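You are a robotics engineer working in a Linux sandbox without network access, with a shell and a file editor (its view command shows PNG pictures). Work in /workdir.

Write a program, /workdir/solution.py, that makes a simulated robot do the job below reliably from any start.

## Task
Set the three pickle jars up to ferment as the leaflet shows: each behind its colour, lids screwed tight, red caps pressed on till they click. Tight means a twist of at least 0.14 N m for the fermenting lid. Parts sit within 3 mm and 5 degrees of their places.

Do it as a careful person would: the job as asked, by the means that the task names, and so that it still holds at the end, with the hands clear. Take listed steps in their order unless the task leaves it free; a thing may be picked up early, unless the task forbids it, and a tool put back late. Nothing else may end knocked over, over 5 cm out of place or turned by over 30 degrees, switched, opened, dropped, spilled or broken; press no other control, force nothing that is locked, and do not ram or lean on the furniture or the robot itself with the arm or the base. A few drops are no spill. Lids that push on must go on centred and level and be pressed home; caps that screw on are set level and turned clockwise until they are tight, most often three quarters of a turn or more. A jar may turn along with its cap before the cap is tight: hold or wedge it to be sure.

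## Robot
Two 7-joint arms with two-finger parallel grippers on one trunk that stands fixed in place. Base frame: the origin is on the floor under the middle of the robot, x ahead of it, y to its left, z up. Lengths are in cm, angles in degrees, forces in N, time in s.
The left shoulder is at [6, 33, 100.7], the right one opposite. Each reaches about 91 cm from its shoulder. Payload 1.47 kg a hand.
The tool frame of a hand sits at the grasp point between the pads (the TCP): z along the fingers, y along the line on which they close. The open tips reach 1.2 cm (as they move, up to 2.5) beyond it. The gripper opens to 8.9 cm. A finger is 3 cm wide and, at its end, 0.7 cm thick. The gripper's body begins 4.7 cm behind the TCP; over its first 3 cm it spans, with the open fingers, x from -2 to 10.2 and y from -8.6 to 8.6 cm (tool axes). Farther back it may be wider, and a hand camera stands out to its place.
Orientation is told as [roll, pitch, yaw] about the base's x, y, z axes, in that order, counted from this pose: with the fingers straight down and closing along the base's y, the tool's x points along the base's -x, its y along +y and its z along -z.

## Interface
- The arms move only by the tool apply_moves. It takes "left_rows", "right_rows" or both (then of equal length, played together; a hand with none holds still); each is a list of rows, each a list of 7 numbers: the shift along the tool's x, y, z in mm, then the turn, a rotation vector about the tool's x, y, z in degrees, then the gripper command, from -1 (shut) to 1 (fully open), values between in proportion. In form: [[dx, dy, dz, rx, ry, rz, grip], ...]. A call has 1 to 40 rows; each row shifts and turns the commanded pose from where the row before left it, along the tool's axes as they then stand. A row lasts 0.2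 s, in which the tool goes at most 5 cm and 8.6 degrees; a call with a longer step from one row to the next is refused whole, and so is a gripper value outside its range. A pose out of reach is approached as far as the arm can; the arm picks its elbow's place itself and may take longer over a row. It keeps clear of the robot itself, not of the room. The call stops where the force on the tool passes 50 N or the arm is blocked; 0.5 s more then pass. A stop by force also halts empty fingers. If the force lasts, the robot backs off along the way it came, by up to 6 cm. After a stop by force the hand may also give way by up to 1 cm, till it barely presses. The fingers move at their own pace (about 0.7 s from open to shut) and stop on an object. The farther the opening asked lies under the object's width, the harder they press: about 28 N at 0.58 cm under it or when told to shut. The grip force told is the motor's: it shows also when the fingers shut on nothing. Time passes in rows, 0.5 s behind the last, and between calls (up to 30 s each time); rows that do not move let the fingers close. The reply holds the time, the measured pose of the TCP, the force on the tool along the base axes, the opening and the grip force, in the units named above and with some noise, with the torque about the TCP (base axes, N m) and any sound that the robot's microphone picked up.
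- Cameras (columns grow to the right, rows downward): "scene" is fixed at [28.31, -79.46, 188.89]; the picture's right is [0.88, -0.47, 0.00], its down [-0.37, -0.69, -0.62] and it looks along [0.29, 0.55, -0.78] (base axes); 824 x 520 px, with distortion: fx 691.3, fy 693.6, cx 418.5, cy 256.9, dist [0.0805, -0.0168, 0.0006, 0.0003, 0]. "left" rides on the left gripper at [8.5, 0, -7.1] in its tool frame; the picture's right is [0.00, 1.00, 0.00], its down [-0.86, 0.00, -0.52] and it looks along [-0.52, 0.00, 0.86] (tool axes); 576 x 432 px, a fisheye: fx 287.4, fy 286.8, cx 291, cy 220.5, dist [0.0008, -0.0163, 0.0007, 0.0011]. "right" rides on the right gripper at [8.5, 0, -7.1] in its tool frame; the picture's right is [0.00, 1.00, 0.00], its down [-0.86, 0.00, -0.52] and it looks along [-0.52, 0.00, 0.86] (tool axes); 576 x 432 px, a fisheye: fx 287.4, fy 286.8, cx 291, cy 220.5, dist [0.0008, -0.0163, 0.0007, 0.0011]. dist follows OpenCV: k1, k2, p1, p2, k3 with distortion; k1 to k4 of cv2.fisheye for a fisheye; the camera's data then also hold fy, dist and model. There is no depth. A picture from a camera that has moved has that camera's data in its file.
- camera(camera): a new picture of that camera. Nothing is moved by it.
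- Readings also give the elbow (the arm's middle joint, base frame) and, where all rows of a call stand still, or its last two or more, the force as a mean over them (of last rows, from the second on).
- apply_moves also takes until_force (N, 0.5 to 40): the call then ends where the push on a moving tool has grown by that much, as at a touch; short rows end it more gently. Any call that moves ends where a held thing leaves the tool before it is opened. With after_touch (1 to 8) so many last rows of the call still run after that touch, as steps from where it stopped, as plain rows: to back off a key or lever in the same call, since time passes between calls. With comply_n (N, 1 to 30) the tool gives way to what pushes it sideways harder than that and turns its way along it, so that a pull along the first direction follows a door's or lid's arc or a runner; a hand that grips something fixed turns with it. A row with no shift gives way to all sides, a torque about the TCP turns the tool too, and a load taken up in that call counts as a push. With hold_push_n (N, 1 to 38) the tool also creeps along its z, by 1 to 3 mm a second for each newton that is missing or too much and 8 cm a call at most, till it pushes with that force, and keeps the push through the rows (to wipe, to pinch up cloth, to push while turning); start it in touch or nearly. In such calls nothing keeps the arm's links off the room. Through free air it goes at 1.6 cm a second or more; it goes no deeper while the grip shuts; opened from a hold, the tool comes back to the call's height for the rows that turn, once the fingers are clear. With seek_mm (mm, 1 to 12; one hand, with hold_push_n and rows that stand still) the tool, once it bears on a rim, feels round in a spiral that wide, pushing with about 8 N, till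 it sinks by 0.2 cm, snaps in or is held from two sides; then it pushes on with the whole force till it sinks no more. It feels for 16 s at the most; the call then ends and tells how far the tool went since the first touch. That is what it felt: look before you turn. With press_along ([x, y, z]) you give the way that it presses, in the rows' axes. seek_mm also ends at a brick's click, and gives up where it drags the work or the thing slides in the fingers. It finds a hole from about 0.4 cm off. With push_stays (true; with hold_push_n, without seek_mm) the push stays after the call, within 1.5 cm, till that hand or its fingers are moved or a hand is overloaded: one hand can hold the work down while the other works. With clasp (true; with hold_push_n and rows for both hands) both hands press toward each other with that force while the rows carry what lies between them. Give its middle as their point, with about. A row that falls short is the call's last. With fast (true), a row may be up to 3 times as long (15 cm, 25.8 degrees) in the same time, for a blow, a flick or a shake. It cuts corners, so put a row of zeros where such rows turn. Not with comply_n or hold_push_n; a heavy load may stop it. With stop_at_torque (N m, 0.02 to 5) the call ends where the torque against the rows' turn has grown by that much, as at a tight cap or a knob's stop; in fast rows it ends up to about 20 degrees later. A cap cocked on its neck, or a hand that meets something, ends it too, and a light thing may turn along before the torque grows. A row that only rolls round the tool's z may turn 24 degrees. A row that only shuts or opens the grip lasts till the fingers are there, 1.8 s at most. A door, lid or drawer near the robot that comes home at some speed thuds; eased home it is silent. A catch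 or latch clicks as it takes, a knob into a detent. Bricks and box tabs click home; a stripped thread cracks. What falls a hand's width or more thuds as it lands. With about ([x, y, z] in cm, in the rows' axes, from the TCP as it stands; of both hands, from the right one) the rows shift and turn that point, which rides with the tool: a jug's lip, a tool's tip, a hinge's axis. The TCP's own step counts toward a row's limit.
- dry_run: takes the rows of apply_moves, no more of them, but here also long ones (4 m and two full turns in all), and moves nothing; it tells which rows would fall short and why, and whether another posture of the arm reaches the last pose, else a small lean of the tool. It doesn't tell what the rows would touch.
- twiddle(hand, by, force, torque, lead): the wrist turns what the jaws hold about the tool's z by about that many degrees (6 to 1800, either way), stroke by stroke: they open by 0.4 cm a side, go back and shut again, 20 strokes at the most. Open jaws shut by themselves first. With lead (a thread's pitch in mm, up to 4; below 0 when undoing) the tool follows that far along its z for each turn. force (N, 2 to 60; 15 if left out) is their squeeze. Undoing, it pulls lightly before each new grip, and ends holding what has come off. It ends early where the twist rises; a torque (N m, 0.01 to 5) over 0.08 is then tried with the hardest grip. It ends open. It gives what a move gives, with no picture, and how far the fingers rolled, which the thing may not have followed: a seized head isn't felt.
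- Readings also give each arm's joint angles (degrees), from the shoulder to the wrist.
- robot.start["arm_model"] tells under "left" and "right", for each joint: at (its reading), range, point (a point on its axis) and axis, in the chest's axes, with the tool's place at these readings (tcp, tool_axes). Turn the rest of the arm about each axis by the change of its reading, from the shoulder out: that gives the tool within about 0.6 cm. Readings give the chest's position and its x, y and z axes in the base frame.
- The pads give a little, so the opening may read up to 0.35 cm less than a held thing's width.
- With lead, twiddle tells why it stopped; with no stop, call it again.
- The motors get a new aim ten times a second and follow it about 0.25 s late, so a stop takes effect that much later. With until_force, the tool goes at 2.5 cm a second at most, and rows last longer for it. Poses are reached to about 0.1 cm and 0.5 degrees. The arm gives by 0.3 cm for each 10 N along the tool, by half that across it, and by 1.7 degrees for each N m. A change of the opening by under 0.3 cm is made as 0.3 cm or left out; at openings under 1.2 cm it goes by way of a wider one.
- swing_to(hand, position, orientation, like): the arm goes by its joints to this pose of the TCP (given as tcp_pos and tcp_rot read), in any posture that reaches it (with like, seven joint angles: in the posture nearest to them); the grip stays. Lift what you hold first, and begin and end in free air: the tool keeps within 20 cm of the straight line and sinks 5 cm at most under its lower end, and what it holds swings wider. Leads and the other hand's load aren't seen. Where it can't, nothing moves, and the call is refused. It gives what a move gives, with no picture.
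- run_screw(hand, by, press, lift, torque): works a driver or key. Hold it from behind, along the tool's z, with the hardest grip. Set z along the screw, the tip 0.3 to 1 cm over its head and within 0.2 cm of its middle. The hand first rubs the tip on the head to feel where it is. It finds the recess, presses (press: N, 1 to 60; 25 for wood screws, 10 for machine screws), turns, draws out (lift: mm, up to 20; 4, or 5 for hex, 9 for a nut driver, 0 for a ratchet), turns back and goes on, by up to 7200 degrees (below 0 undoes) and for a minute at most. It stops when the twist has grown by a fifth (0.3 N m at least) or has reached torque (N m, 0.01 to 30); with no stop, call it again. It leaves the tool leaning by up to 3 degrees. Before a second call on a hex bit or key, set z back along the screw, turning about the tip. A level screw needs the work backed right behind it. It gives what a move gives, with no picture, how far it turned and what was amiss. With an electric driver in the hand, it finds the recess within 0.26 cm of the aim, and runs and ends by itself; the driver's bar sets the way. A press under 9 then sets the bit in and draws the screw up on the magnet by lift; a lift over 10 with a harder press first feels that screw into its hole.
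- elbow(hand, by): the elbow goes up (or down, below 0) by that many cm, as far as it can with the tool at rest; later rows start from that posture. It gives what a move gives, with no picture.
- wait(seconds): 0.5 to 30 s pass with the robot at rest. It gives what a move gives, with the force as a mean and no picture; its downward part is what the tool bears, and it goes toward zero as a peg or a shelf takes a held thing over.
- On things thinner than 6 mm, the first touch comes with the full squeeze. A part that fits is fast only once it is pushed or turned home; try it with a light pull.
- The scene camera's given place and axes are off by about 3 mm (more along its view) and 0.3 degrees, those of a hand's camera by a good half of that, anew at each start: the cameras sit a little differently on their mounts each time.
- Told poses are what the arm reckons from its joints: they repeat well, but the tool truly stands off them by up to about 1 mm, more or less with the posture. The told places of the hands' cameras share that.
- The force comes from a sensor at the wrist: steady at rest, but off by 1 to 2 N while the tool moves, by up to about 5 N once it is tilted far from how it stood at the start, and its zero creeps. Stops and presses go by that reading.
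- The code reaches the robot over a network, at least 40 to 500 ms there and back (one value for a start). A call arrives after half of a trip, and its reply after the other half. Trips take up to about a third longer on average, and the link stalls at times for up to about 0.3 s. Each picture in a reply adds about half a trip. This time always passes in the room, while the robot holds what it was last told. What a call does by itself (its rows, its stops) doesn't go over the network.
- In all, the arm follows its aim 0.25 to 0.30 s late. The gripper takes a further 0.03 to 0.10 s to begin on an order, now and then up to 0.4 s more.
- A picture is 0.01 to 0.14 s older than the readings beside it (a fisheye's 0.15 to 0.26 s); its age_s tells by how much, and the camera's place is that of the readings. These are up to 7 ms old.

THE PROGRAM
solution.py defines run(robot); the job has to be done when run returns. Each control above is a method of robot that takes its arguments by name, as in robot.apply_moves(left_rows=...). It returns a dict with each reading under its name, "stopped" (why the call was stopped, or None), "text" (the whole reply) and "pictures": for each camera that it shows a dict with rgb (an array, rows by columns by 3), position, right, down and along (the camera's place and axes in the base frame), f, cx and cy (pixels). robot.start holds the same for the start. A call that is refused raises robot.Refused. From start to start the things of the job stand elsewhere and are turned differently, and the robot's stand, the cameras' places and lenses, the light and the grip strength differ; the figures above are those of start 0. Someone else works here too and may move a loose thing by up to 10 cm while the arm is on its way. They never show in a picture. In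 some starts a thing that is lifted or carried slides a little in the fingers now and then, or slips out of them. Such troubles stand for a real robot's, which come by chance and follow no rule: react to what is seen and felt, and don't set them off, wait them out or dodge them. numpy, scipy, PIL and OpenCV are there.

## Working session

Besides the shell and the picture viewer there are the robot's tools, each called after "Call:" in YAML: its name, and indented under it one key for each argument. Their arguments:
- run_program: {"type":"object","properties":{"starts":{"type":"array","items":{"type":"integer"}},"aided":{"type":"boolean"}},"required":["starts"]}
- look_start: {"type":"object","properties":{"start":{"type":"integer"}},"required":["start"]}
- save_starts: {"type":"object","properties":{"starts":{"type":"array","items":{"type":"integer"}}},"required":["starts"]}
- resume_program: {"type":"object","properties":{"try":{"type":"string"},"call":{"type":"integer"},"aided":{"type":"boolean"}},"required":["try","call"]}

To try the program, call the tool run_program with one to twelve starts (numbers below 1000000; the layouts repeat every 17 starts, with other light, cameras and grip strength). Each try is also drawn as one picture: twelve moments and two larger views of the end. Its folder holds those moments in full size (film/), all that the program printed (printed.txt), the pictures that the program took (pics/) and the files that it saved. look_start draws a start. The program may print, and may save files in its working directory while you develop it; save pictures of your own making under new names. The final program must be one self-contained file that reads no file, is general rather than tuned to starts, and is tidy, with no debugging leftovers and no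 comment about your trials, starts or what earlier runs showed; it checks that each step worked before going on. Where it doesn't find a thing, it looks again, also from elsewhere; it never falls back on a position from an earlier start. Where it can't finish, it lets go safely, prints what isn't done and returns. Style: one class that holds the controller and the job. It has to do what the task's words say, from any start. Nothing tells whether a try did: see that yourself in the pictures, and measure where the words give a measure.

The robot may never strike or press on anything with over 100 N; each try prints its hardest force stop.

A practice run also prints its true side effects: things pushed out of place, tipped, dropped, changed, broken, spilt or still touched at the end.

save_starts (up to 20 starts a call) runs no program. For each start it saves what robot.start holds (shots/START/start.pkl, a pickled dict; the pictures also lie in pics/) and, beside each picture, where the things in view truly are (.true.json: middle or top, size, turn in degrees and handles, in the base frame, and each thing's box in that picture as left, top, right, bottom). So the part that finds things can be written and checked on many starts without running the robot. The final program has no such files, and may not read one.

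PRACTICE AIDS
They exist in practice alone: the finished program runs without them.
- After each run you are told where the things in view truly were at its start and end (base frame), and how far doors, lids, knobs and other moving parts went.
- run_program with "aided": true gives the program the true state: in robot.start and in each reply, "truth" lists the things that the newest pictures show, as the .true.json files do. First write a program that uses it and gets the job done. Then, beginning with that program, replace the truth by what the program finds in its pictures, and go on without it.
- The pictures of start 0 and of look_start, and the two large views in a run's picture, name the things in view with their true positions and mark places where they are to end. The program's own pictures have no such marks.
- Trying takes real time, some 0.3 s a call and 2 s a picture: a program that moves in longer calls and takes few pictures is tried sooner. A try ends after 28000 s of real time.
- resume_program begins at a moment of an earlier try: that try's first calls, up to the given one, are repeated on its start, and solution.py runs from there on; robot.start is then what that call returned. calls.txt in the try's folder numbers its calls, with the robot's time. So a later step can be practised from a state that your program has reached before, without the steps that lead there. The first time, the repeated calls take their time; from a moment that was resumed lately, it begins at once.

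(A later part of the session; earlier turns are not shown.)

```bash
cd /workdir && cat dev/src/c_fit.py
```

```text
# ---------------------------------------------------------------- outlines and pose fitting

def circle(radius, z, count=40):
    """Edge samples, each a point, a direction along the edge and a direction out of the shape."""
    a = np.linspace(0, 2 * np.pi, count, endpoint=False)
    outward = np.stack([np.cos(a), np.sin(a), 0 * a], 1)
    return np.stack([radius * outward + z * Z, np.cross(Z, outward), outward], 1)


def rectangle(centre, half_x, half_y, corner=0.2, step=0.5):
    sides = []
    for out, along, depth, half in ((X, Y, half_x, half_y - corner), (Y, X, half_y, half_x - corner)):
        for sign in (1, -1):
            mid = np.array(centre) + sign * depth * out
            sides.append(line_edge(mid - half * along, mid + half * along, sign * out, int(2 * half / step) + 1))
    return np.vstack(sides)


def inverted(edges):
    return edges * [[1], [1], [-1]]


def facing(edges, eye):
    return np.sum((eye - edges[:, 0]) * edges[:, 2], 1) > 0


def thin_line(edges, eye):
    """Both flanks of a line that is about a pixel wide."""
    across = 0.0028 * np.cross(edges[:, 1], eye - edges[:, 0])
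    return np.vstack([np.stack([edges[:, 0] + s * across, edges[:, 1], s * unit(across)], 1) for s in (1, -1)])


def cylinder_sides(eye, r0, z0, r1, z1, count):
    distance = np.hypot(*eye[:2])
    radius = r0 + (r1 - r0) * (eye[2] - z0) / (z1 - z0)
    if distance < 1.05 * abs(radius) + 0.12 * abs(eye[2] - z0):
        return np.zeros((0, 3, 3))
    outs = [turn((heading(eye) + s * np.degrees(np.arccos(radius / distance))) * Z)[:, 0] for s in (1, -1)]
    return np.vstack([line_edge(r0 * out + z0 * Z, r1 * out + z1 * Z, out, count) for out in outs])


def cylinder(eye, radius, z0, z1, count=40):
    """The silhouette of a solid cylinder."""
    edges = [cylinder_sides(eye, radius, z0, radius, z1, int(count * (z1 - z0) / (8 * radius)) + 1)]
    for z, seen in ((z0, eye[2] < z0), (z1, eye[2] > z1)):
        rim = circle(radius, z, count)
        rim = rim[facing(rim, eye) != seen]
        rim[:, 2, 2] = 1 if z == z1 else -1
        edges.append(rim)
    return np.vstack(edges)


def outline(part, eye):
    """The edges of a part that show from an eye point in its frame, by the filter that finds them."""
    if part.kind == "cap":
        return {"red": cylinder(eye, 1.94, -0.05, 1.39, 56)}
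    if part.kind == "float":
        return {"green": circle(1.05, 3.55) if hasattr(part, "stacked") else cylinder(eye, 1.03, -0.08, 3.5)}
    if part.kind == "lid":
        rim = circle(2.84, 1.57, 64)
        return {"pale": np.vstack([rim[~facing(rim, eye)], inverted(cylinder(eye, 1.1, 1.66, 2.58, 28))])}
    if part.kind == "airlock":
        rim, floor, mark = circle(1.69, 9.38, 48), circle(1.68, 3.93, 32), circle(1.71, 6.51, 72)
        if eye[2] - 9.4 > 0.6 * np.hypot(*eye[:2]):
            edges = [rim, inverted(circle(1.51, 9.4, 24)), floor[facing(floor, eye * [0.5, 0.5, 1])]]
        else:
            edges = [rim[facing(rim, eye) != (eye[2] > 9.4)] + [0 * Z, 0 * Z, Z],
                     cylinder_sides(eye, 0.6, 3.15, 1.6, 3.75, 4)]
        edges.append(cylinder_sides(eye, 1.67, 3.9, 1.68, 9.3, 20))
        if eye[2] < 1.6 * np.hypot(*eye[:2]):
            edges.append(cylinder_sides(eye, 0.45, 0.1, 0.45, 1.6, 8))
        lid = circle(2.84, 0.67, 96 if hasattr(part, "with_lid") else 0)
        return {"glassy": np.vstack(edges), "pale": lid[~facing(lid, eye)],
                "dark line": thin_line(mark[facing(mark, 0.7 * eye)], eye)}
    if part.kind == "jar":
        corners = circle(1.07, 7.1, 20)
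        corners = corners[np.abs(corners[:, 0, :2]).min(1) > 0.1]
        corners[:, 0, :2] += 1.55 * np.sign(corners[:, 0, :2])
        top = np.vstack([rectangle(7.1 * Z, 2.62, 2.62, 1.07, 0.3), corners])
        edges = [top[~facing(top, eye)]]
        for corner in box_points((-1.57, 1.57), (-1.57, 1.57), (0, 0))[::2]:
            sides = cylinder_sides(eye - corner, 1.07, 1.0, 1.07, 7.0, 10) + [corner, 0 * Z, 0 * Z]
            edges.append(sides[np.all(sides[:, 2, :2] * corner[:2] > 0, 1)])
        return {part.colour: np.vstack(edges)}
    if part.kind == "stand":
        places = POCKET_PITCH * np.arange(-1, 2)
        edges = {colour: rectangle((x, -3.68, 3.43), 3.24, 1.14) for colour, x in zip(COLOURS, places)}
        pockets = [rectangle((x, POCKET_BACK, 3.4), 3.03, 3.03) for x in places]
        return {**edges, "light": inverted(np.vstack(pockets))}
    if part.kind == "leaflet":
        sides = [line_edge((s * 21, 0, 0), (s * 21, 1.5, 2.6), s * X, 6) for s in (1, -1)]
        return {"pale": np.vstack([line_edge(-21 * X, 21 * X, -Y, 60), *sides])}
    if part.kind == "mat":
        top, foot = (rectangle(z * Z, 13.0, 12.0, step=1.0) for z in (1, 0))
        return {"warm": inverted(np.vstack([top[~facing(top, eye)], foot[facing(foot, eye)]]))}
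    holes = [inverted(circle(0.5, 2.1, 10)) + [x * X, 0 * Z, 0 * Z] for x in (-7.5, 0, 7.5)]
    return {"light": np.vstack([rectangle(2.1 * Z, 11.0, 1.85, step=0.8), *holes])}


def match_edges(part, view, reach):
    """For each visible outline point: where it is, its normal, the edge's offset and its quality."""
    found = []
    for name, edges in outline(part, (view.pos - part.p) @ part.R).items():
        edges = edges @ part.R.T
        edges = edges[visible(view, part.p + edges[:, 0])] if len(edges) else edges
        if len(edges):
            points = part.p + edges[:, 0]
            pixels, normals = edge_normals(view, points, edges[:, 1], edges[:, 2])
            pixels += BLOOM * normals
            found.append((points, normals, *find_edges(filtered(view, name), pixels, normals, reach)))
    return [np.concatenate(column) for column in zip(*found)]


def near_views(part, views, most=4):
    """The nearest views that show the part."""
    near = [view for view in views if visible(view, part.p + HEIGHT[part.kind] * part.R[:, 2:].T)[0]]
    return sorted(near, key=lambda view: np.linalg.norm(view.pos - part.p))[:most]


def fit_pose(part, views, shift, twist, axes=np.eye(3), reaches=(6, 4, 3, 2, 2)):
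    """Moves a part's outline onto the edges; shift and twist tell its doubt along the given axes."""
    doubt = np.r_[shift, twist, 0.7] + 1e-4
    prior, change, start = np.diag(doubt ** -2.0), np.zeros(7), part
    for reach in reaches:
        A, b = prior.copy(), -prior @ change
        for view in views:
            found = match_edges(part, view, reach)
            if found:
                points, normals, offset, quality = found
                slope = pixel_gradient(view, points, normals)
                J = np.c_[slope @ axes, np.radians(np.cross(points - middle(part), slope)) @ axes,
                          np.ones(len(points))]
                offset = offset - change[6]
                weighted = J.T * quality ** 2 / (1 + (2.5 * offset / reach) ** 2)
                A, b = A + weighted @ J, b + weighted @ offset
        change += np.linalg.solve(A, b)
        R = turn(axes @ change[3:6]) @ start.R
        part = moved(start, middle(start) + axes @ change[:3] - R[:, 2] * HEIGHT[part.kind] / 2, R)
    part.score = agreement(part, views)
    return part


def agreement(part, views):
    """The share of a part's visible outline that lies on clean edges."""
    found = [match_edges(part, view, 2) for view in views]
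    marks = [quality * np.exp(-(offset / 2) ** 2) for _, _, offset, quality in filter(None, found)]
    return sum(m.sum() for m in marks) / (sum(map(len, marks)) + 4)


# ---------------------------------------------------------------- searching the table

CELL = 0.2
CORNER = np.array([44.0, -54.0])
GRID = (300, 610)


def plane_points(z, window=np.s_[:, :]):
    cells = np.moveaxis(np.indices(GRID, np.float32), 0, -1)[window]
    return np.dstack([CORNER + CELL * cells, np.full(cells.shape[:2], z)])


def plane_average(views, z, measure):
    """The mean over the views of something measured on their pictures laid onto a level plane."""
    total, weights = 0.0, np.full((*GRID, 1), 0.02, np.float32)
    for view in views:
        i, j = ((view.pos[:2] - CORNER) / CELL).astype(int)
        window = np.s_[max(i - 130, 0):i + 130, max(j - 130, 0):j + 130]
        points = plane_points(z, window)
        pixels = project(view, points)
        weight = ((sample(view.clear, pixels) > 0.99) * unit(view.pos - points)[..., 2] ** 4)[..., None]
        value = measure(view, pixels)
        total = total + np.zeros((*GRID, value.shape[2]), np.float32)
        total[window] += weight * value
        weights[window] += weight
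    return total / weights


def plane_edges(views, z, name):
    """The direction in which a filter falls off, long where the views agree on an edge in the plane."""
    def falls(view, pixels):
        image = cv2.GaussianBlur(sample(filtered(view, name), pixels), (0, 0), 0.7)
        slope = np.dstack(np.gradient(image))
        return -slope / (np.linalg.norm(slope, axis=2, keepdims=True) + 1.5)
    return plane_average(views, z, falls)


# For each way that a kind can rest: the height of its telling edges, and the turns to try.
STANDING = {"cap": (1.2, [0]), "float": (3.4, [0]), "lid": (1.7, [0]), "airlock": (9.4, [0]),
            "jar": (7.0, range(0, 90, 10)), "stand": (3.4, range(-135, -44, 3)),
            "rack": (2.1, range(-135, -44, 3)), "mat": (1.0, range(0, 180, 3)),
            "leaflet": (0.0, np.arange(-135, -44, 1.5))}
LYING = {"float": (1.1, range(0, 180, 15)), "airlock": (1.7, range(0, 360, 8))}


def candidates(blank_part, views, ground, lying, count):
    """The poses on a level ground at which a part's outline from above best meets the edges."""
    height, yaws = (LYING if lying else STANDING)[blank_part.kind]
    tipped = turn(90 * Y) if lying else np.eye(3)
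    centre = HEIGHT[blank_part.kind] / 2 * Z
    shape = {name: edges for name, edges in outline(blank_part, centre + 300 * tipped[2]).items()
             if len(edges) and name != "dark line"}
    fields = {name: plane_edges(views, ground + height, name) for name in shape}
    size = int(max(np.linalg.norm(((edges[:, 0] - centre) @ tipped.T)[:, :2], axis=1).max()
                   for edges in shape.values()) / CELL) + 2
    best, best_yaw = np.zeros(GRID, np.float32), np.zeros(GRID)
    for yaw in yaws:
        R, score = turn(yaw * Z) @ tipped, 0
        for name, edges in shape.items():
            outward = unit((edges[:, 2] @ R.T)[:, :2])
            cells = np.round((((edges[:, 0] - centre) @ R.T)[:, :2] + 0.08 * outward) / CELL).astype(int) + size
            kernel = np.zeros((2 * size + 1, 2 * size + 1, 2), np.float32)
            np.add.at(kernel, tuple(cells.T), outward / sum(map(len, shape.values())))
            score = score + sum(cv2.filter2D(fields[name][..., k], -1, kernel[..., k]) for k in (0, 1))
        best_yaw[score > best] = yaw
        best = np.maximum(best, score)
    poses = []
    while len(poses) < count and best.max() > 0.1:
        i, j = np.unravel_index(best.argmax(), GRID)
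        R = turn(best_yaw[i, j] * Z) @ tipped
        mid = np.r_[CORNER + CELL * np.array([i, j]), ground + (height if lying else centre[2])]
        poses.append(moved(blank_part, mid - R @ centre, R))
        cv2.circle(best, (int(j), int(i)), 12, 0, -1)
    return poses


def fit_resting(part, views, rise=0.5):
    """Refines the pose of a part that rests on something; rise is the doubt about its height."""
    if is_lying(part):
        return fit_pose(part, views, (3, 3, rise), (0, rise, 20), turn(heading(part.R[:, 2]) * Z))
    if part.kind == "cap" and len(views) > 2:
        tipped = fit_pose(part, views, (3, 3, rise), (15, 15, 0))
        if angle_between(tipped.R[:, 2], Z) > 10:
            return tipped
    return fit_pose(part, views, (3, 3, rise), (0, 0, 0 if part.kind in ROUND else 20))


# Middle and half width of the hue, and the range of the saturation, of each kind of surface.
TINT = {"cap": (3, 13, 0.5, 1), "float": (53, 22, 0.25, 1), "lid": (0, 180, 0, 0.36),
        "airlock": (0, 180, 0, 0.38), "leaflet": (0, 180, 0, 0.42),
        "purple": (324, 38, 0.1, 1), "orange": (23, 14, 0.2, 1), "green": (85, 38, 0.1, 1)}
LEAST_SCORE = 0.34
LEAST_FIND = {"jar": 0.34, "lid": 0.45, "airlock": 0.28, "float": 0.39, "cap": 0.34}
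LABEL_CONTRAST = 1.9


def right_colour(part, views):
    name = part.colour or part.kind
    if name not in TINT:
        return True
    if part.kind == "leaflet":
        spots = np.linspace((-19, 0.6, 1.0), (19, 0.6, 1.0), 20)
    elif part.kind == "airlock" or is_lying(part):
        spots = circle(0.5 * RADIUS[part.kind], 0.53 * HEIGHT[part.kind], 12)[:, 0]
    else:
        spots = circle(0.7 * RADIUS[part.kind], STANDING[part.kind][0], 12)[:, 0]
    points = part.p + spots @ part.R.T
    rgb = np.median(np.vstack([sample(view.rgb, project(view, points)) for view in views[:3]]), 0)
    hue, saturation, _ = cv2.cvtColor(rgb[None, None], cv2.COLOR_RGB2HSV)[0, 0]
    mid, spread, low, high = TINT[name]
    return abs(wrap(hue - mid)) <= spread and low <= saturation <= high


def spine(part):
    """Points along the thick stretch of a part's axis."""
    shares = (0.55, 0.7, 0.85) if part.kind == "airlock" else (0.25, 0.5, 0.75)
    return part.p + HEIGHT[part.kind] * np.outer(shares, part.R[:, 2])


def overlaps(part, other):
    """Whether a part would take the place of another thing, seen from above."""
    x, y, _ = (middle(part) - other.p) @ other.R
    if other.kind == "leaflet":
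        return abs(x) < 22 and y > -0.5
    if other.kind == "mat":
        return part.kind == "mat" and np.hypot(x, y) < 23
    if part.kind not in RADIUS:
        return False
    if other.kind in ("stand", "rack"):
        return abs(x) < 12 and abs(y) < (5 if other.kind == "stand" else 1) and part.p[2] < other.p[2] + 1.8
    gap = np.linalg.norm(spine(part)[:, None, :2] - spine(other)[:, :2], axis=2).min()
    return gap < 0.75 * (RADIUS[part.kind] + RADIUS[other.kind])


def search(kind, colour, count, views, grounds, known):
    """Finds up to count parts of a kind that rest on one of the grounds, beside the known things."""
    trials, found = [], []
    for lying in (False, True)[:1 + (kind in LYING)]:
        for ground in grounds:
            for part in candidates(Record(kind=kind, colour=colour), views, ground, lying, 2 * count + 6):
                near = near_views(part, views)
                if near and not any(overlaps(part, other) for other in known) and right_colour(part, near):
                    trials.append(fit_resting(part, near))
    for part in sorted(trials, key=lambda part: -part.score):
        clear = part.score > LEAST_FIND.get(kind, 0.22)
        if clear and len(found) < count and not any(overlaps(part, other) for other in known + found):
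            found.append(part)
    return found


def label_contrast(jar, views, jars):
    """How much paler the label's band is than the rest of a jar's -y side, in the best view of it."""
    bands = [jar.p + box_points((-1.2, 1.2), (-2.9, -2.9), zs, 0.25) @ jar.R.T
             for zs in ((4.0, 5.4), (6.4, 6.8), (2.6, 3.0))]
    contrasts = []
    for view in views:
        ray = view.pos - bands[0].mean(0)
        line = bands[0].mean(0) + np.outer(np.linspace(0, 2.5, 8), ray / ray[2])
        hidden = any(np.abs((line - other.p) @ other.R)[:, :2].max(1).min() < 2.8 for other in jars)
        if unit(ray) @ jar.R[:, 1] < -0.22 and not hidden and visible(view, np.vstack(bands)).all():
            label, above, below = (sample(view.rgb, project(view, band)).min(1).mean() + 4 for band in bands)
            contrasts.append(label / np.sqrt(above * below))
    return max(contrasts, default=LABEL_CONTRAST)


def face_label(jar, views, jars):
    """The jar with its frame turned so that its label lies on the -y side, like the stand's colours."""
    turns = [moved(jar, jar.p, jar.R @ turn(angle * Z)) for angle in (0, 90, 180, 270)]
    contrasts = [label_contrast(turned, views, jars) for turned in turns]
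    return changed(turns[np.argmax(contrasts)], sure=max(contrasts) > 1.2 * LABEL_CONTRAST)


def end_shade(part, views, top):
    """How bright one end of a lying float is beside its side, or None if no view shows that end."""
    end, outward = part.p + top * HEIGHT["float"] * part.R[:, 2], (2 * top - 1) * part.R[:, 2]
    points = np.array([end + 0.1 * Z, middle(part) + RADIUS["float"] * Z])
    shades = [np.divide(*sample(view.rgb, project(view, points))[:, 1] + 1) for view in views
              if 0.4 < unit(view.pos - end) @ outward < 0.85 and visible(view, points).all()]
    return np.median(shades) if shades else None


def open_end_down(part, views):
    """A lying float with its foot at the darker end, which is the open one."""
    foot, top = (end_shade(part, views, top) or 0.4 for top in (False, True))
    if foot > top:
        part = moved(part, part.p + HEIGHT["float"] * part.R[:, 2], turn(180 * Z) @ part.R)
    part.sure = min(foot, top) < 0.1
    return part


def cloth_heaps(views, table):
    """The cells of the table that heaps of yellow cloth cover."""
    def yellow(view, pixels):
        return np.float32(sample(filtered(view, "green"), pixels) > 0.13 * sample(view.rgb, pixels)[..., 1])[..., None]

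    share = cv2.blur(plane_average(views, table + 2, yellow), (9, 9))
    return cv2.morphologyEx(np.uint8(share > 0.4), cv2.MORPH_OPEN, disc(4.5)) > 0


def disc(radius):
    return cv2.getStructuringElement(cv2.MORPH_ELLIPSE, (2 * int(round(radius / CELL)) + 1,) * 2)


def fit_widely(part, views):
    """Fits an upright part whose height is known and whose place may be a little off."""
    best = fit_resting(part, views, rise=0.05)
    for offset in circle(0.7, 0.0, 6)[:, 0]:
        if best.score < 0.5:
            trial = fit_resting(moved(part, part.p + offset, part.R), views, rise=0.05)
            best = max(best, trial, key=lambda seen: seen.score)
    return best


def fit_held(held, views, lead):
    """The pose in the tool frame of a held part; another pose must beat the given one by a lead."""
    up = views[-1].R[2]
    axes = np.array([np.cross(Y, up), Y, up]).T
    views = [changed(view, pos=(view.pos - view.p) @ view.R, axes=view.axes @ view.R, p=0 * Z, R=np.eye(3))
             for view in views]

    def fit(slide, pitch, shift, twist):
        pads = (finger_reach(views[-1].width) - 1.5) * Z
        start = moved(held, pads + turn(pitch * Y) @ (held.p - pads) - slide * up, turn(pitch * Y) @ held.R)
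        return fit_pose(start, views, shift, (0, twist, 0), axes, (5, 3, 2, 2))

    steady = best = fit_pose(held, views, (0.04, 0.04, 0.15), (0, 0, 0), views[-1].axes.T, (5, 3, 2, 2))
    slid = [fit(slide, 0, (0.03, 0.04, 0.5), 0) for slide in (0, 0.5, 1.0)]
    turned = [fit(slide, pitch, (0.1, 0.04, 0.5), 4) for slide, pitch in product((0, 0.7), (0, -6, 6, -14, 14))]
    for trials, least in ((slid, lead / 3), (turned, lead)):
        rival = max(trials, key=lambda seen: seen.score)
        if rival.score > best.score + least:
            best = rival
    return held if best is steady else moved(best, best.p * [1, 0, 1] + held.p * Y, best.R)
```

```bash
cd /workdir && ls runs | tail -15 && cat dev/log.sh && ls runs/020_start128 | head -60
```

```text
016_start118
016_start4
017_start118
018_start118
019_start118
020_start115
020_start119
020_start120
020_start121
020_start122
020_start123
020_start126
020_start128
020_start129
020_start133
#!/bin/bash
# log.sh run [from to]: without calls, or all lines between two call numbers
f=/workdir/runs/$1/log.txt
if [ -z "$2" ]; then grep -v '^  \.\|^    \|^STEP' $f; else awk -v a=$2 -v b=$3 '/^  \.[0-9]/{n=substr($1,2)+0} n>=a&&n<=b' $f | sed 's/ q \[[^]]*\]//'; fi | sed 's/, / /g; s/  */ /g; s/\[ /[/g; s/ \]/]/g; s/fit_resting/fr/; s/fit_held/fh/; s/ tilt 0.0//; s/ ttilt 0//; s/\b0\././g' | cut -c1-${W:-170}
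calls.txt
film
film.png
log.txt
looks.pkl
pics
printed.txt
scene.pkl
scene429.pkl
scene514.pkl
scene589.pkl
scene664.pkl
solution.py
state110.pkl
state144.pkl
state159.pkl
state200.pkl
state219.pkl
state269.pkl
state295.pkl
state30.pkl
state318.pkl
state343.pkl
state365.pkl
state386.pkl
state429.pkl
state50.pkl
state514.pkl
state589.pkl
state664.pkl
state72.pkl
state93.pkl
truth0.pkl
```

```bash
cd /workdir && W=200 dev/log.sh 020_start128 384 400 | head -50; echo; W=200 dev/log.sh 020_start128 | grep -A60 'PICK float' | tail -50
```

```text
 .384 t842 ap r1 [67.8 -.67 96.75] [.0 23.8 -149.9] F [-.2 -.1 1.5] T [-.05 -.04 -.02] w 3.13 
 .385 t844 ap r4 [67.82 -.67 98.99] [.0 23.8 -149.9] F [-.2 -.1 -.4] T [.02 -.06 -.01] w 3.13 
 fw #386 float [68.03 -.46 90.77] sc .71 ERR [.03 .04 -.03] tyaw -78.0 moved [.03 .19 -.]
STEP after call 386
PICK float [81.98 -27.81 75.08] right lean 116 cost 5.7
 .387 t852 ap r30 [84.69 -27.59 80.3] [.2 25.8 -177.4] F [.0 .2 -.3] T [-.01 -.01 -.02] w 3.13 
 .388 t853 ap r2 [84.78 -27.68 80.43] [-.4 25.9 -177.6] F [-.2 .0 -.3] T [.01 -.04 -.02] w 3.13 
 .389 t854 ap r1 [84.78 -27.69 80.42] [-.4 25.9 -177.6] F [-.2 .1 -.4] T [.0 -.04 -.02] w 3.13 
 fr #390 float [81.98 -27.86 75.07] sc .71 tilt 90.0 ERR [.08 .04 .07] ttilt 89 tyaw -90.0 moved [-. -.05 -.01]
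 .391 t857 ap r9 until=6 [84.76 -27.82 77.06] [-.3 25.9 -177.6] F [-.2 .3 .2] T [-.03 -.02 -.03] w 3.13 
 fr #392 float [81.97 -27.86 75.07] sc .65 tilt 90.0 ERR [.07 .04 .07] ttilt 89 tyaw -90.0 moved [-.01 .01 -.]
 .393 t858 ap r1 [84.75 -27.81 77.08] [-.3 25.9 -177.6] F [-.2 .1 .0] T [.01 -.03 -.01] w 1.32 
 .394 t859 ap r1 [84.75 -27.81 77.07] [-.3 25.9 -177.6] F [-.1 .2 -.1] T [-.02 -.01 -.02] w 3.13 
PRINT Trouble: the fingers did not close on the float
 .395 t868 ap r40 [60.96 -56.13 103.92] [-.4 9.7 157.9] F [-.3 .2 .0] T [-.01 -.03 -.01] w 3.13 
 .396 t869 sw r0 [60.99 -56.03 104.05] [.1 9.8 158.0] F [-.2 .0 -.1] T [.01 -.03 -.02] w 3.13 
 .397 t875 ap l25 [62.61 9.34 103.7] [-.3 24.8 157.4] F [.3 -.4 -.2] T [.03 .04 .02] w 3.13 
 .398 t876 ap l2 [62.4 9.36 104.] [.2 25.0 157.1] F [.6 -.5 -.2] T [.02 .08 .02] w 3.13 
 .399 t877 ap l1 [62.38 9.36 103.95] [.2 24.9 157.1] F [.6 -.3 -.5] T [.01 .05 .02] w 8.88 

PICK float [52.52 5.46 76.01] left lean 12 cost .0
 fr #349 float [52.48 5.39 76.01] sc .80 ERR [.08 -.01 .21] tyaw -147.0 moved [-.04 -.06 -.]
 fr #351 float [52.48 5.39 75.99] sc .78 ERR [.08 -.01 .19] tyaw -147.0 moved [-. -. -.02]
LINE_UP purple
 fh #354 float [64.48 16.67 98.2] sc .81 tilt .3 ERR [.08 -.03 .2] tyaw -132.0 slid [. . .] .0
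 fw #354 airlock [68.04 15.73 89.18] sc .53 ERR [.04 -.07 -.02] tyaw 30.0 moved [.13 -.01 .01]
 fh #356 float [67.97 15.77 96.67] sc .81 tilt .3 ERR [.07 -.03 .17] tyaw -132.0 slid [. . .] .0
 fw #356 airlock [68.03 15.73 89.21] sc .50 ERR [.03 -.07 .01] tyaw 30.0 moved [.12 -.01 .04]
 lower -.04 foot [67.95 15.68 91.13]
 fw #365 float [67.94 15.77 90.76] sc .70 ERR [.04 -.03 -.04] tyaw -131.0 moved [.03 .02 -.]
PICK float [68.13 -23.21 76.88] right lean 24 cost .8
 fr #370 float [68.09 -23.27 76.88] sc .82 ERR [.09 .03 .08] tyaw -92.0 moved [-.04 -.06 .]
 fr #372 float [68.08 -23.26 76.87] sc .79 ERR [.08 .04 .07] tyaw -92.0 moved [-. .01 -.01]
LINE_UP green
 fh #375 float [65.11 -2.41 98.09] sc .71 tilt .2 ERR [.01 .09 .09] tyaw -77.0 slid [. . .] .0
 fw #375 airlock [67.98 -.59 89.17] sc .56 ERR [-.02 .11 -.03] tyaw 46.0 moved [-.01 .07 .]
 fh #377 float [68.09 -.58 96.62] sc .71 tilt .2 ERR [-.01 .12 .12] tyaw -77.0 slid [. . .] .0
 fw #377 airlock [67.99 -.6 89.17] sc .45 ERR [-.01 .1 -.03] tyaw 46.0 moved [-.01 .06 .01]
 lower .13 foot [67.99 -.53 91.3]
 fw #386 float [68.03 -.46 90.77] sc .71 ERR [.03 .04 -.03] tyaw -78.0 moved [.03 .19 -.]
PICK float [81.98 -27.81 75.08] right lean 116 cost 5.7
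 fr #390 float [81.98 -27.86 75.07] sc .71 tilt 90.0 ERR [.08 .04 .07] ttilt 89 tyaw -90.0 moved [-. -.05 -.01]
 fr #392 float [81.97 -27.86 75.07] sc .65 tilt 90.0 ERR [.07 .04 .07] ttilt 89 tyaw -90.0 moved [-.01 .01 -.]
PRINT Trouble: the fingers did not close on the float
SCENE [400 405 407 409 411 413 415 419 421 423 425 427 429] {'purple': 4 'orange': 3 'green': 4} 
PICK float [81.98 -27.82 75.05] right lean 116 cost 5.6
 fr #435 float [81.95 -27.89 75.04] sc .69 tilt 89.9 ERR [.05 .11 .04] ttilt 89 tyaw -90.0 moved [-.03 -.09 -.01]
 fr #437 float [81.94 -27.9 75.05] sc .62 tilt 89.9 ERR [.04 .1 .05] ttilt 89 tyaw -90.0 moved [-.01 . .]
PRINT Trouble: the fingers did not close on the float
SCENE [444 449 451 453 455 457 459 463 465 467 469 471 473 477 479 482 484 486 488 490 492 494 498 500 502 504 506 508 510 512 514] {'purple': 4 'orange': 3 'green': 4} 
PRINT Trouble: there is no way to bring the next float to its seat
SCENE [520 524 527 529 531 533 535 539 541 543 545 547 549 553 555 557 559 561 563 565 567 569 573 575 577 579 581 583 585 587 589] {'purple': 4 'orange': 3 'green': 4} 
PRINT Trouble: there is no way to bring the next float to its seat
SCENE [594 598 600 602 604 606 608 612 614 616 618 620 622 626 628 631 633 635 637 640 642 644 648 650 652 654 656 658 660 662 664] {'purple': 4 'orange': 3 'green': 4} 
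PICK float [81.9 -27.82 75.06] right lean 116 cost 5.7
 fr #669 float [81.89 -27.87 75.06] sc .70 tilt 90.1 ERR [.09 .03 .06] ttilt 89 tyaw -91.0 moved [-.02 -.08 -.01]
 fr #671 float [81.88 -27.87 75.06] sc .64 tilt 90.1 ERR [.08 .03 .06] ttilt 89 tyaw -91.0 moved [-. .01 .]
PRINT Trouble: the fingers did not close on the float
PRINT Not done: float at orange not in place cap at purple not in place cap at orange not in place cap at green not in place
END cpu 103.583111985
```

```bash
cd /workdir && W=150 dev/log.sh 020_start123 | grep -v '^ f[rhw]\|^ lower\|^LINE\|^PRESS\|turn_tight' | head -40; grep -n 'Trouble' runs/020_start123/log.txt | head -3; cat dev/qs.py
```

```text
SCENE [4 6 8 10 12 14 18 20 22 25 27 29] {'purple': 0 'orange': 0 'green': 0} 
PICK airlock [79.57 -1.44 78.72] left lean 68 cost .2
SET_DOWN [68. -22. 74.91]
PICK purplejar [76.87 18.27 80.01] left lean 16 cost 1.6
PICK orangejar [73.43 34.74 80.14] left lean 24 cost 6.1
PICK greenjar [75.4 27.28 80.05] left lean 32 cost 3.3
PICK lid [62.13 34.54 76.38] left lean 8 cost .9
TIGHTEN purple
PICK lid [61.58 27.16 76.37] left lean 16 cost .8
TIGHTEN orange
PICK lid [65.04 16.35 76.35] left lean 24 cost 1.8
TIGHTEN green
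PICK airlock [55.09 -33.04 78.72] left lean 68 cost .2
PICK airlock [85.92 -29.55 78.66] right lean 68 cost .5
PRINT Trouble: the right hand fell short of its goal
PRINT Trouble: the right hand fell short of its goal
PRINT Trouble: the right hand fell short of its goal
PRINT Trouble: the right hand fell short of its goal
PRINT Trouble: the right hand fell short of its goal
PRINT Not done: airlock at green not in place float at purple not in place float at orange not in place float at green not in place cap at purple not 
END cpu 48.89360282
385:PRINT Trouble: the right hand fell short of its goal
388:PRINT Trouble: the right hand fell short of its goal
391:PRINT Trouble: the right hand fell short of its goal
import sys,re
run=sys.argv[1];a,b=int(sys.argv[2]),int(sys.argv[3]);last=None;lt=0
for l in open(f'runs/{run}/log.txt'):
    m=re.match(r'\s+\.(\d+) t(\d+) (\w\w) ([lr])(\d+).*?(\[.*?\]) (\[.*?\]).* q (\[.*?\])',l)
    if m:
        q=eval(m[8]);n=int(m[1])
        if a<=n<=b and (last is None or max(abs(x-y) for x,y in zip(q,last))>12): print(n,'dt',int(m[2])-lt,m[3],m[4]+m[5],[round(float(x)) for x in m[6][1:-1].split()],[round(x) for x in eval(m[7])],q)
        last=q;lt=int(m[2])
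    elif l.startswith(('PICK','SET','LINE')) and a<=n<=b: print(l[:70].strip())
```

```bash
cd /workdir && sed -n 368,392p runs/020_start123/log.txt | cut -c1-330
```

```text
  .301 t725 ap r6 [69.1   5.32 95.04] [0.1, 68.1, -180.0] F [0.7, 0.6, -1.7] T [-0.01, -0.22, 0.0] w 3.35 q [18, 78, 76, 62, 38, -77, -88]  
 fit_held #302 airlock [69.64  5.32 92.03] sc 0.47 tilt 0.1 ERR [ 0.04  0.02 -0.07] ttilt 0 tyaw 166.0 slid [0. 0. 0.] 0.0
 fw #302 lid [69.7   5.31 84.95] sc 0.71 tilt 0.0 ERR [ 0.    0.11 -0.05] ttilt 0 tyaw 172.0 moved [-0.01  0.03  0.  ]
  .303 t728 ap r3 [69.12  5.32 94.73] [0.1, 68.1, -179.9] F [0.6, 0.6, -1.3] T [-0.02, -0.18, 0.0] w 3.35 q [18, 78, 76, 62, 38, -77, -88]  
  .304 t732 ap r15 until=3.0 [69.12  5.3  92.16] [0.1, 68.1, -180.0] F [0.5, 0.6, -0.7] T [-0.02, -0.24, -0.02] w 3.35 q [18, 81, 76, 63, 35, -77, -86] in row 15 (right hand): the force on the tool changed by as much as was asked; the commanded 
 lower 0.35 foot [69.67  5.29 84.45]
PRESS ('right', 8)
  .305 t733 ap r2 [69.11  5.31 92.16] [0.1, 68.1, -180.0] F [0.7, 0.6, -1.3] T [-0.02, -0.23, -0.01] w 3.35 q [18, 81, 76, 63, 35, -77, -86]  
  .306 t735 ap r5 [69.1   5.3  92.15] [-0.1, 68.3, 179.8] F [-0.3, 0.2, 4.5] T [-0.03, -0.2, 0.0] w 3.35 q [18, 81, 76, 64, 35, -77, -86]  
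  .307 t736 ap r3 [69.09  5.3  92.15] [-0.2, 68.4, 179.7] F [-0.4, 0.2, 7.1] T [-0.03, -0.18, 0.0] w 3.35 q [18, 81, 76, 64, 35, -77, -86]  
  .308 t738 ap r3 [69.09  5.3  92.16] [0.1, 68.1, -180.0] F [0.7, 0.9, -0.7] T [-0.03, -0.22, -0.05] w 3.35 q [18, 81, 76, 64, 35, -77, -86]  
  .309 t739 ap r1 [69.09  5.3  92.15] [0.1, 68.1, -180.0] F [0.5, 0.6, -1.5] T [-0.02, -0.24, -0.01] w 4.32 q [18, 81, 76, 64, 35, -77, -86]  
  .310 t741 ap r7 [69.09  5.3  97.54] [0.1, 68.1, -180.0] F [0.4, 0.5, -1.4] T [-0.01, -0.23, 0.01] w 4.32 q [19, 76, 77, 61, 41, -77, -91]  
 fw #311 airlock [69.63  5.28 89.18] sc 0.58 tilt 0.0 ERR [ 0.03 -0.02 -0.02] ttilt 0 tyaw 165.0 moved [-0.08 -0.01 -0.01]
STEP after call 311
  .312 t748 ap r31 [ 62.   -48.52 103.23] [-2.1, 15.9, 159.6] F [0.2, 0.7, -1.3] T [-0.1, -0.03, -0.01] w 4.32 q [-26, 62, 80, 24, 108, -96, -161]  {'right hand out of reach, approached as far as the ': 'row 25 (row 25: joint 6 at its end (1 is at the shoulder); short by 0.'}
  .313 t749 ap r9 [ 61.91 -48.6  103.32] [-2.1, 15.9, 159.6] F [0.7, 0.5, -1.5] T [-0.09, 0.03, 0.0] w 4.32 q [-26, 62, 79, 24, 108, -96, -161]  {'right hand out of reach, approached as far as the ': 'row 1 (row 1: joint 6 at its end (1 is at the shoulder); short by 0.8 '}
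PRINT Trouble: the right hand fell short of its goal
  .314 t750 ap r9 [ 61.74 -49.03 103.45] [-2.1, 15.9, 159.6] F [0.6, 0.7, -1.5] T [-0.1, 0.02, -0.02] w 4.32 q [-26, 61, 79, 24, 109, -96, -162]  {'right hand out of reach, approached as far as the ': 'row 3 (row 3: joint 6 at its end (1 is at the shoulder); short by 1.8 '}
  .315 t751 ap r9 [ 61.74 -49.12 103.44] [-2.1, 16.0, 159.6] F [0.5, 0.4, -1.0] T [-0.06, 0.02, 0.0] w 4.32 q [-26, 61, 79, 24, 109, -96, -162]  {'right hand out of reach, approached as far as the ': 'row 1 (row 1: joint 6 at its end (1 is at the shoulder); short by 0.7 '}
PRINT Trouble: the right hand fell short of its goal
  .316 t753 ap r8 [ 61.62 -49.35 103.55] [-2.1, 16.0, 159.6] F [0.6, 0.5, -1.0] T [-0.07, 0.04, -0.01] w 4.32 q [-27, 61, 78, 24, 110, -96, -162]  {'right hand out of reach, approached as far as the ': 'row 3 (row 3: joint 6 at its end (1 is at the shoulder); short by 2.2 '}
  .317 t754 ap r8 [ 61.56 -49.41 103.56] [-2.1, 15.9, 159.6] F [0.8, 0.7, -0.8] T [-0.11, 0.09, -0.01] w 4.32 q [-26, 61, 78, 24, 110, -96, -162]  {'right hand out of reach, approached as far as the ': 'row 1 (row 1: joint 6 at its end (1 is at the shoulder); short by 0.8 '}
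PRINT Trouble: the right hand fell short of its goal
  .318 t755 ap r8 [ 61.47 -49.6  103.59] [-1.6, 15.9, 159.7] F [0.3, 0.5, -1.2] T [-0.08, -0.02, 0.0] w 4.32 q [-27, 61, 77, 25, 111, -96, -162]  {'right hand out of reach, approached as far as the ': 'row 3 (row 3: joint 6 at its end (1 is at the shoulder); short by 2.1 '}
```

View /workdir/runs/020_start123/film.png

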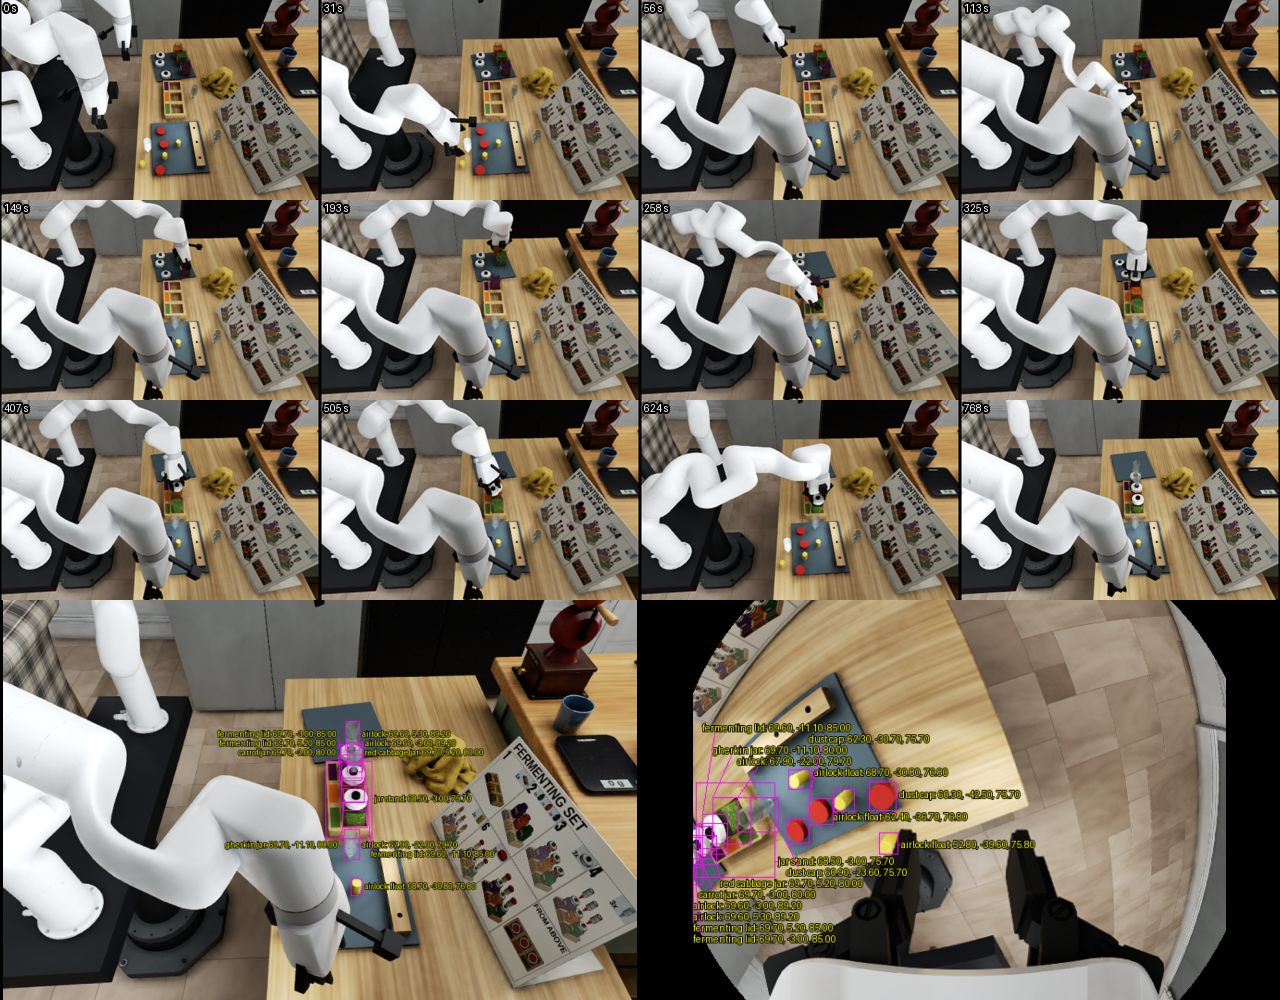

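```bash
cd /workdir && cat dev/sub.py dev/build.py dev/floats.py dev/t3.py dev/lib.py
```

```text
def sub(f,a,b,n=1):
    f='/workdir/dev/src/'+f if '/' not in f else f
    s=open(f).read(); assert a in s,(f,a[:80]); assert n==0 or s.count(a)==n,(f,s.count(a),a[:80]); open(f,'w').write(s.replace(a,b))
def between(f,a,b,new):
    f='/workdir/dev/src/'+f
    s=open(f).read(); i=s.index(a); j=s.index(b,i+1) if b else len(s); open(f,'w').write(s[:i]+new+s[j:])
import glob,sys,zlib,base64
fs=sorted(glob.glob('/workdir/dev/src/[a-z]_*.py'))
if 'final' in sys.argv: fs=[f for f in fs if 'z_debug' not in f]
s=''.join(open(f).read() for f in fs)
if 'final' not in sys.argv:
    for a in sys.argv[1:]: s+='\n'+(f"RESUME={base64.b64encode(zlib.compress(open(a,'rb').read()))}" if a.endswith('.pkl') else a)+'\n'
compile(s,'s','exec');open('/workdir/solution.py','w').write(s);print(len(s.splitlines()),'lines')
import sys; sys.path.insert(0,'dev')
from looks import *
for run in [os.path.basename(r) for a in sys.argv[1:] for r in sorted(glob.glob('runs/'+a+'*'))]:
    view,L=looks(run);H={};seen=set()
    for tag,part,ns,start,T in L:
        if ns[-1] in seen: continue
        seen.add(ns[-1]);A=[t for t in T if t['name']=='airlock' and t['centre'][2]>88]
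        for t in T:
            if t['name']=='airlock float' and t['centre'][2]>88 and A:
                a=min(A,key=lambda a:np.linalg.norm(np.subtract(a['centre'],t['centre'])));d=np.subtract(t['centre'],a['centre'])[:2]
                if np.linalg.norm(d)<1:
                    k=min(list(H)+[a['centre'][1]+.0],key=lambda y:abs(y-a['centre'][1])>2);s=f"{'H' if t['centre'][2]>92 else ''}({d[0]*10:.0f},{d[1]*10:.0f})t{t['tilt']}"
                    if not H.setdefault(k,[]) or not H[k][-1].endswith(':'+s): H[k].append(f'{ns[-1]}:{s}')
    for k,h in H.items(): print(run,*h)
import sys,time; sys.path.insert(0,'dev')
import lib; from lib import *
from multiprocessing import Pool
cv2.setNumThreads(1)
def simulate(sc):
    o='';t0=time.time()
    for n in range(30):
        r=min(sc.built.values())
        if r==5: break
        m=next_move(sc,ORDER[r])
        if not m: o+=f' STUCK {ORDER[r]} {[np.round(middle(p)[:2]) for p in sc.loose if p.kind==ORDER[r]]}';break
        p=m.grasp.part;sc.loose=others(sc,p);g=m.grasp
        if m.colour: sc.built[m.colour]+=1;o+=f" {p.kind[0].upper()}{m.colour[0]}:{g.hand[0]}{g.lean}:{m.cost:.0f}"
        else:
            q=moved(p,m.p,m.R);q.settled=True;sc.loose.append(q);o+=f" <{p.kind}{np.round(middle(p)[:2])}{'SL'[int(is_lying(p))]}>{np.round(middle(q)[:2])}{'SL'[int(is_lying(q))]} {g.hand[0]}{g.lean}:{g.cost:.0f}/{m.cost:.0f}>"
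    return o+' %.0fs'%(time.time()-t0)
def scene(s):
    if os.path.exists(f'dev/scene{s}.pkl'): return pickle.load(open(f'dev/scene{s}.pkl','rb'))
    K=pickle.load(open(f'runs/009_start{s}/found.pkl','rb'));st=[k for k in K if k.kind=='stand'][0]
    for k in K:
        if k.kind=='mat': k.p[2]=st.p[2]
    return Record(table=st.p[2],floor=np.full(GRID,st.p[2],np.float32),stand=st,fixed=[k for k in K if k.kind in('mat','rack','leaflet')],loose=[k for k in K if k.kind in RADIUS],built=dict.fromkeys(COLOURS,0))
def one(s): return f'{s}'+simulate(scene(s))
if __name__=='__main__':
    for o in Pool(2).imap(one,sys.argv[1:] or range(12)): print(o)
import glob, os, pickle, sys
_d=os.path.dirname(os.path.abspath(__file__))
for _f in sorted(glob.glob(_d+'/src/[a-y]_*.py')): exec(compile(open(_f).read(),_f,'exec'))
from cam import survey, tile
def load(run):
    V,T=survey(run);out=[]
    for vs in (V[:6],V[6:]):
        views=[make_view(v,*v['pose'],OPEN,np.zeros(6),1) for v in vs]
        e,g=mount_error(views),white_balance(views)
        out+=[make_view(v,*v['pose'],OPEN,e,g) for v in vs]
    return out,T
NAME={'cap':'dust cap','float':'airlock float','lid':'fermenting lid','airlock':'airlock','stand':'jar stand','purple':'red cabbage jar','orange':'carrot jar','green':'gherkin jar'}
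def vs_truth(part,T):
    n=NAME.get(part.colour if part.kind=='jar' else part.kind);C=[t for t in T if t['name']==n]
    if not C: return None,np.zeros(3)
    t=min(C,key=lambda t:np.linalg.norm(t['centre']-middle(part)));return t,middle(part)-t['centre']
def draw(view,parts,at=None,size=50,zoom=4,name=None):
    im=np.clip(view.rgb[...,::-1],0,255).astype(np.uint8) if name is None else np.clip(filtered(view,name)*2.5,0,255).astype(np.uint8)[...,None].repeat(3,2)
    c=project(view,middle(parts[0]) if at is None else at)
    M=np.array([[zoom,0,(size-c[0])*zoom],[0,zoom,(size-c[1])*zoom]]);im=cv2.warpAffine(im,M,(int(2*size*zoom),)*2,flags=cv2.INTER_CUBIC)
    for part in parts:
        f=match_edges(part,view,2)
        if f:
            for q,o,w in zip(project(view,f[0]),f[2],f[3]):
                w=w*np.exp(-(o/2)**2);cv2.circle(im,tuple(int(round(x)) for x in M@[*q,1]),1,(255*(1-w),255*w,255*(1-w)),-1)
    return im
np.set_printoptions(precision=2,suppress=True,linewidth=170)
def thaw(f):
    D=pickle.load(open(f,'rb'))
    for d in D: d.v.rgb,d.v.open,d.v.clear=map(np.float32,(d.v.rgb,d.v.open,d.v.clear))
    return D
```

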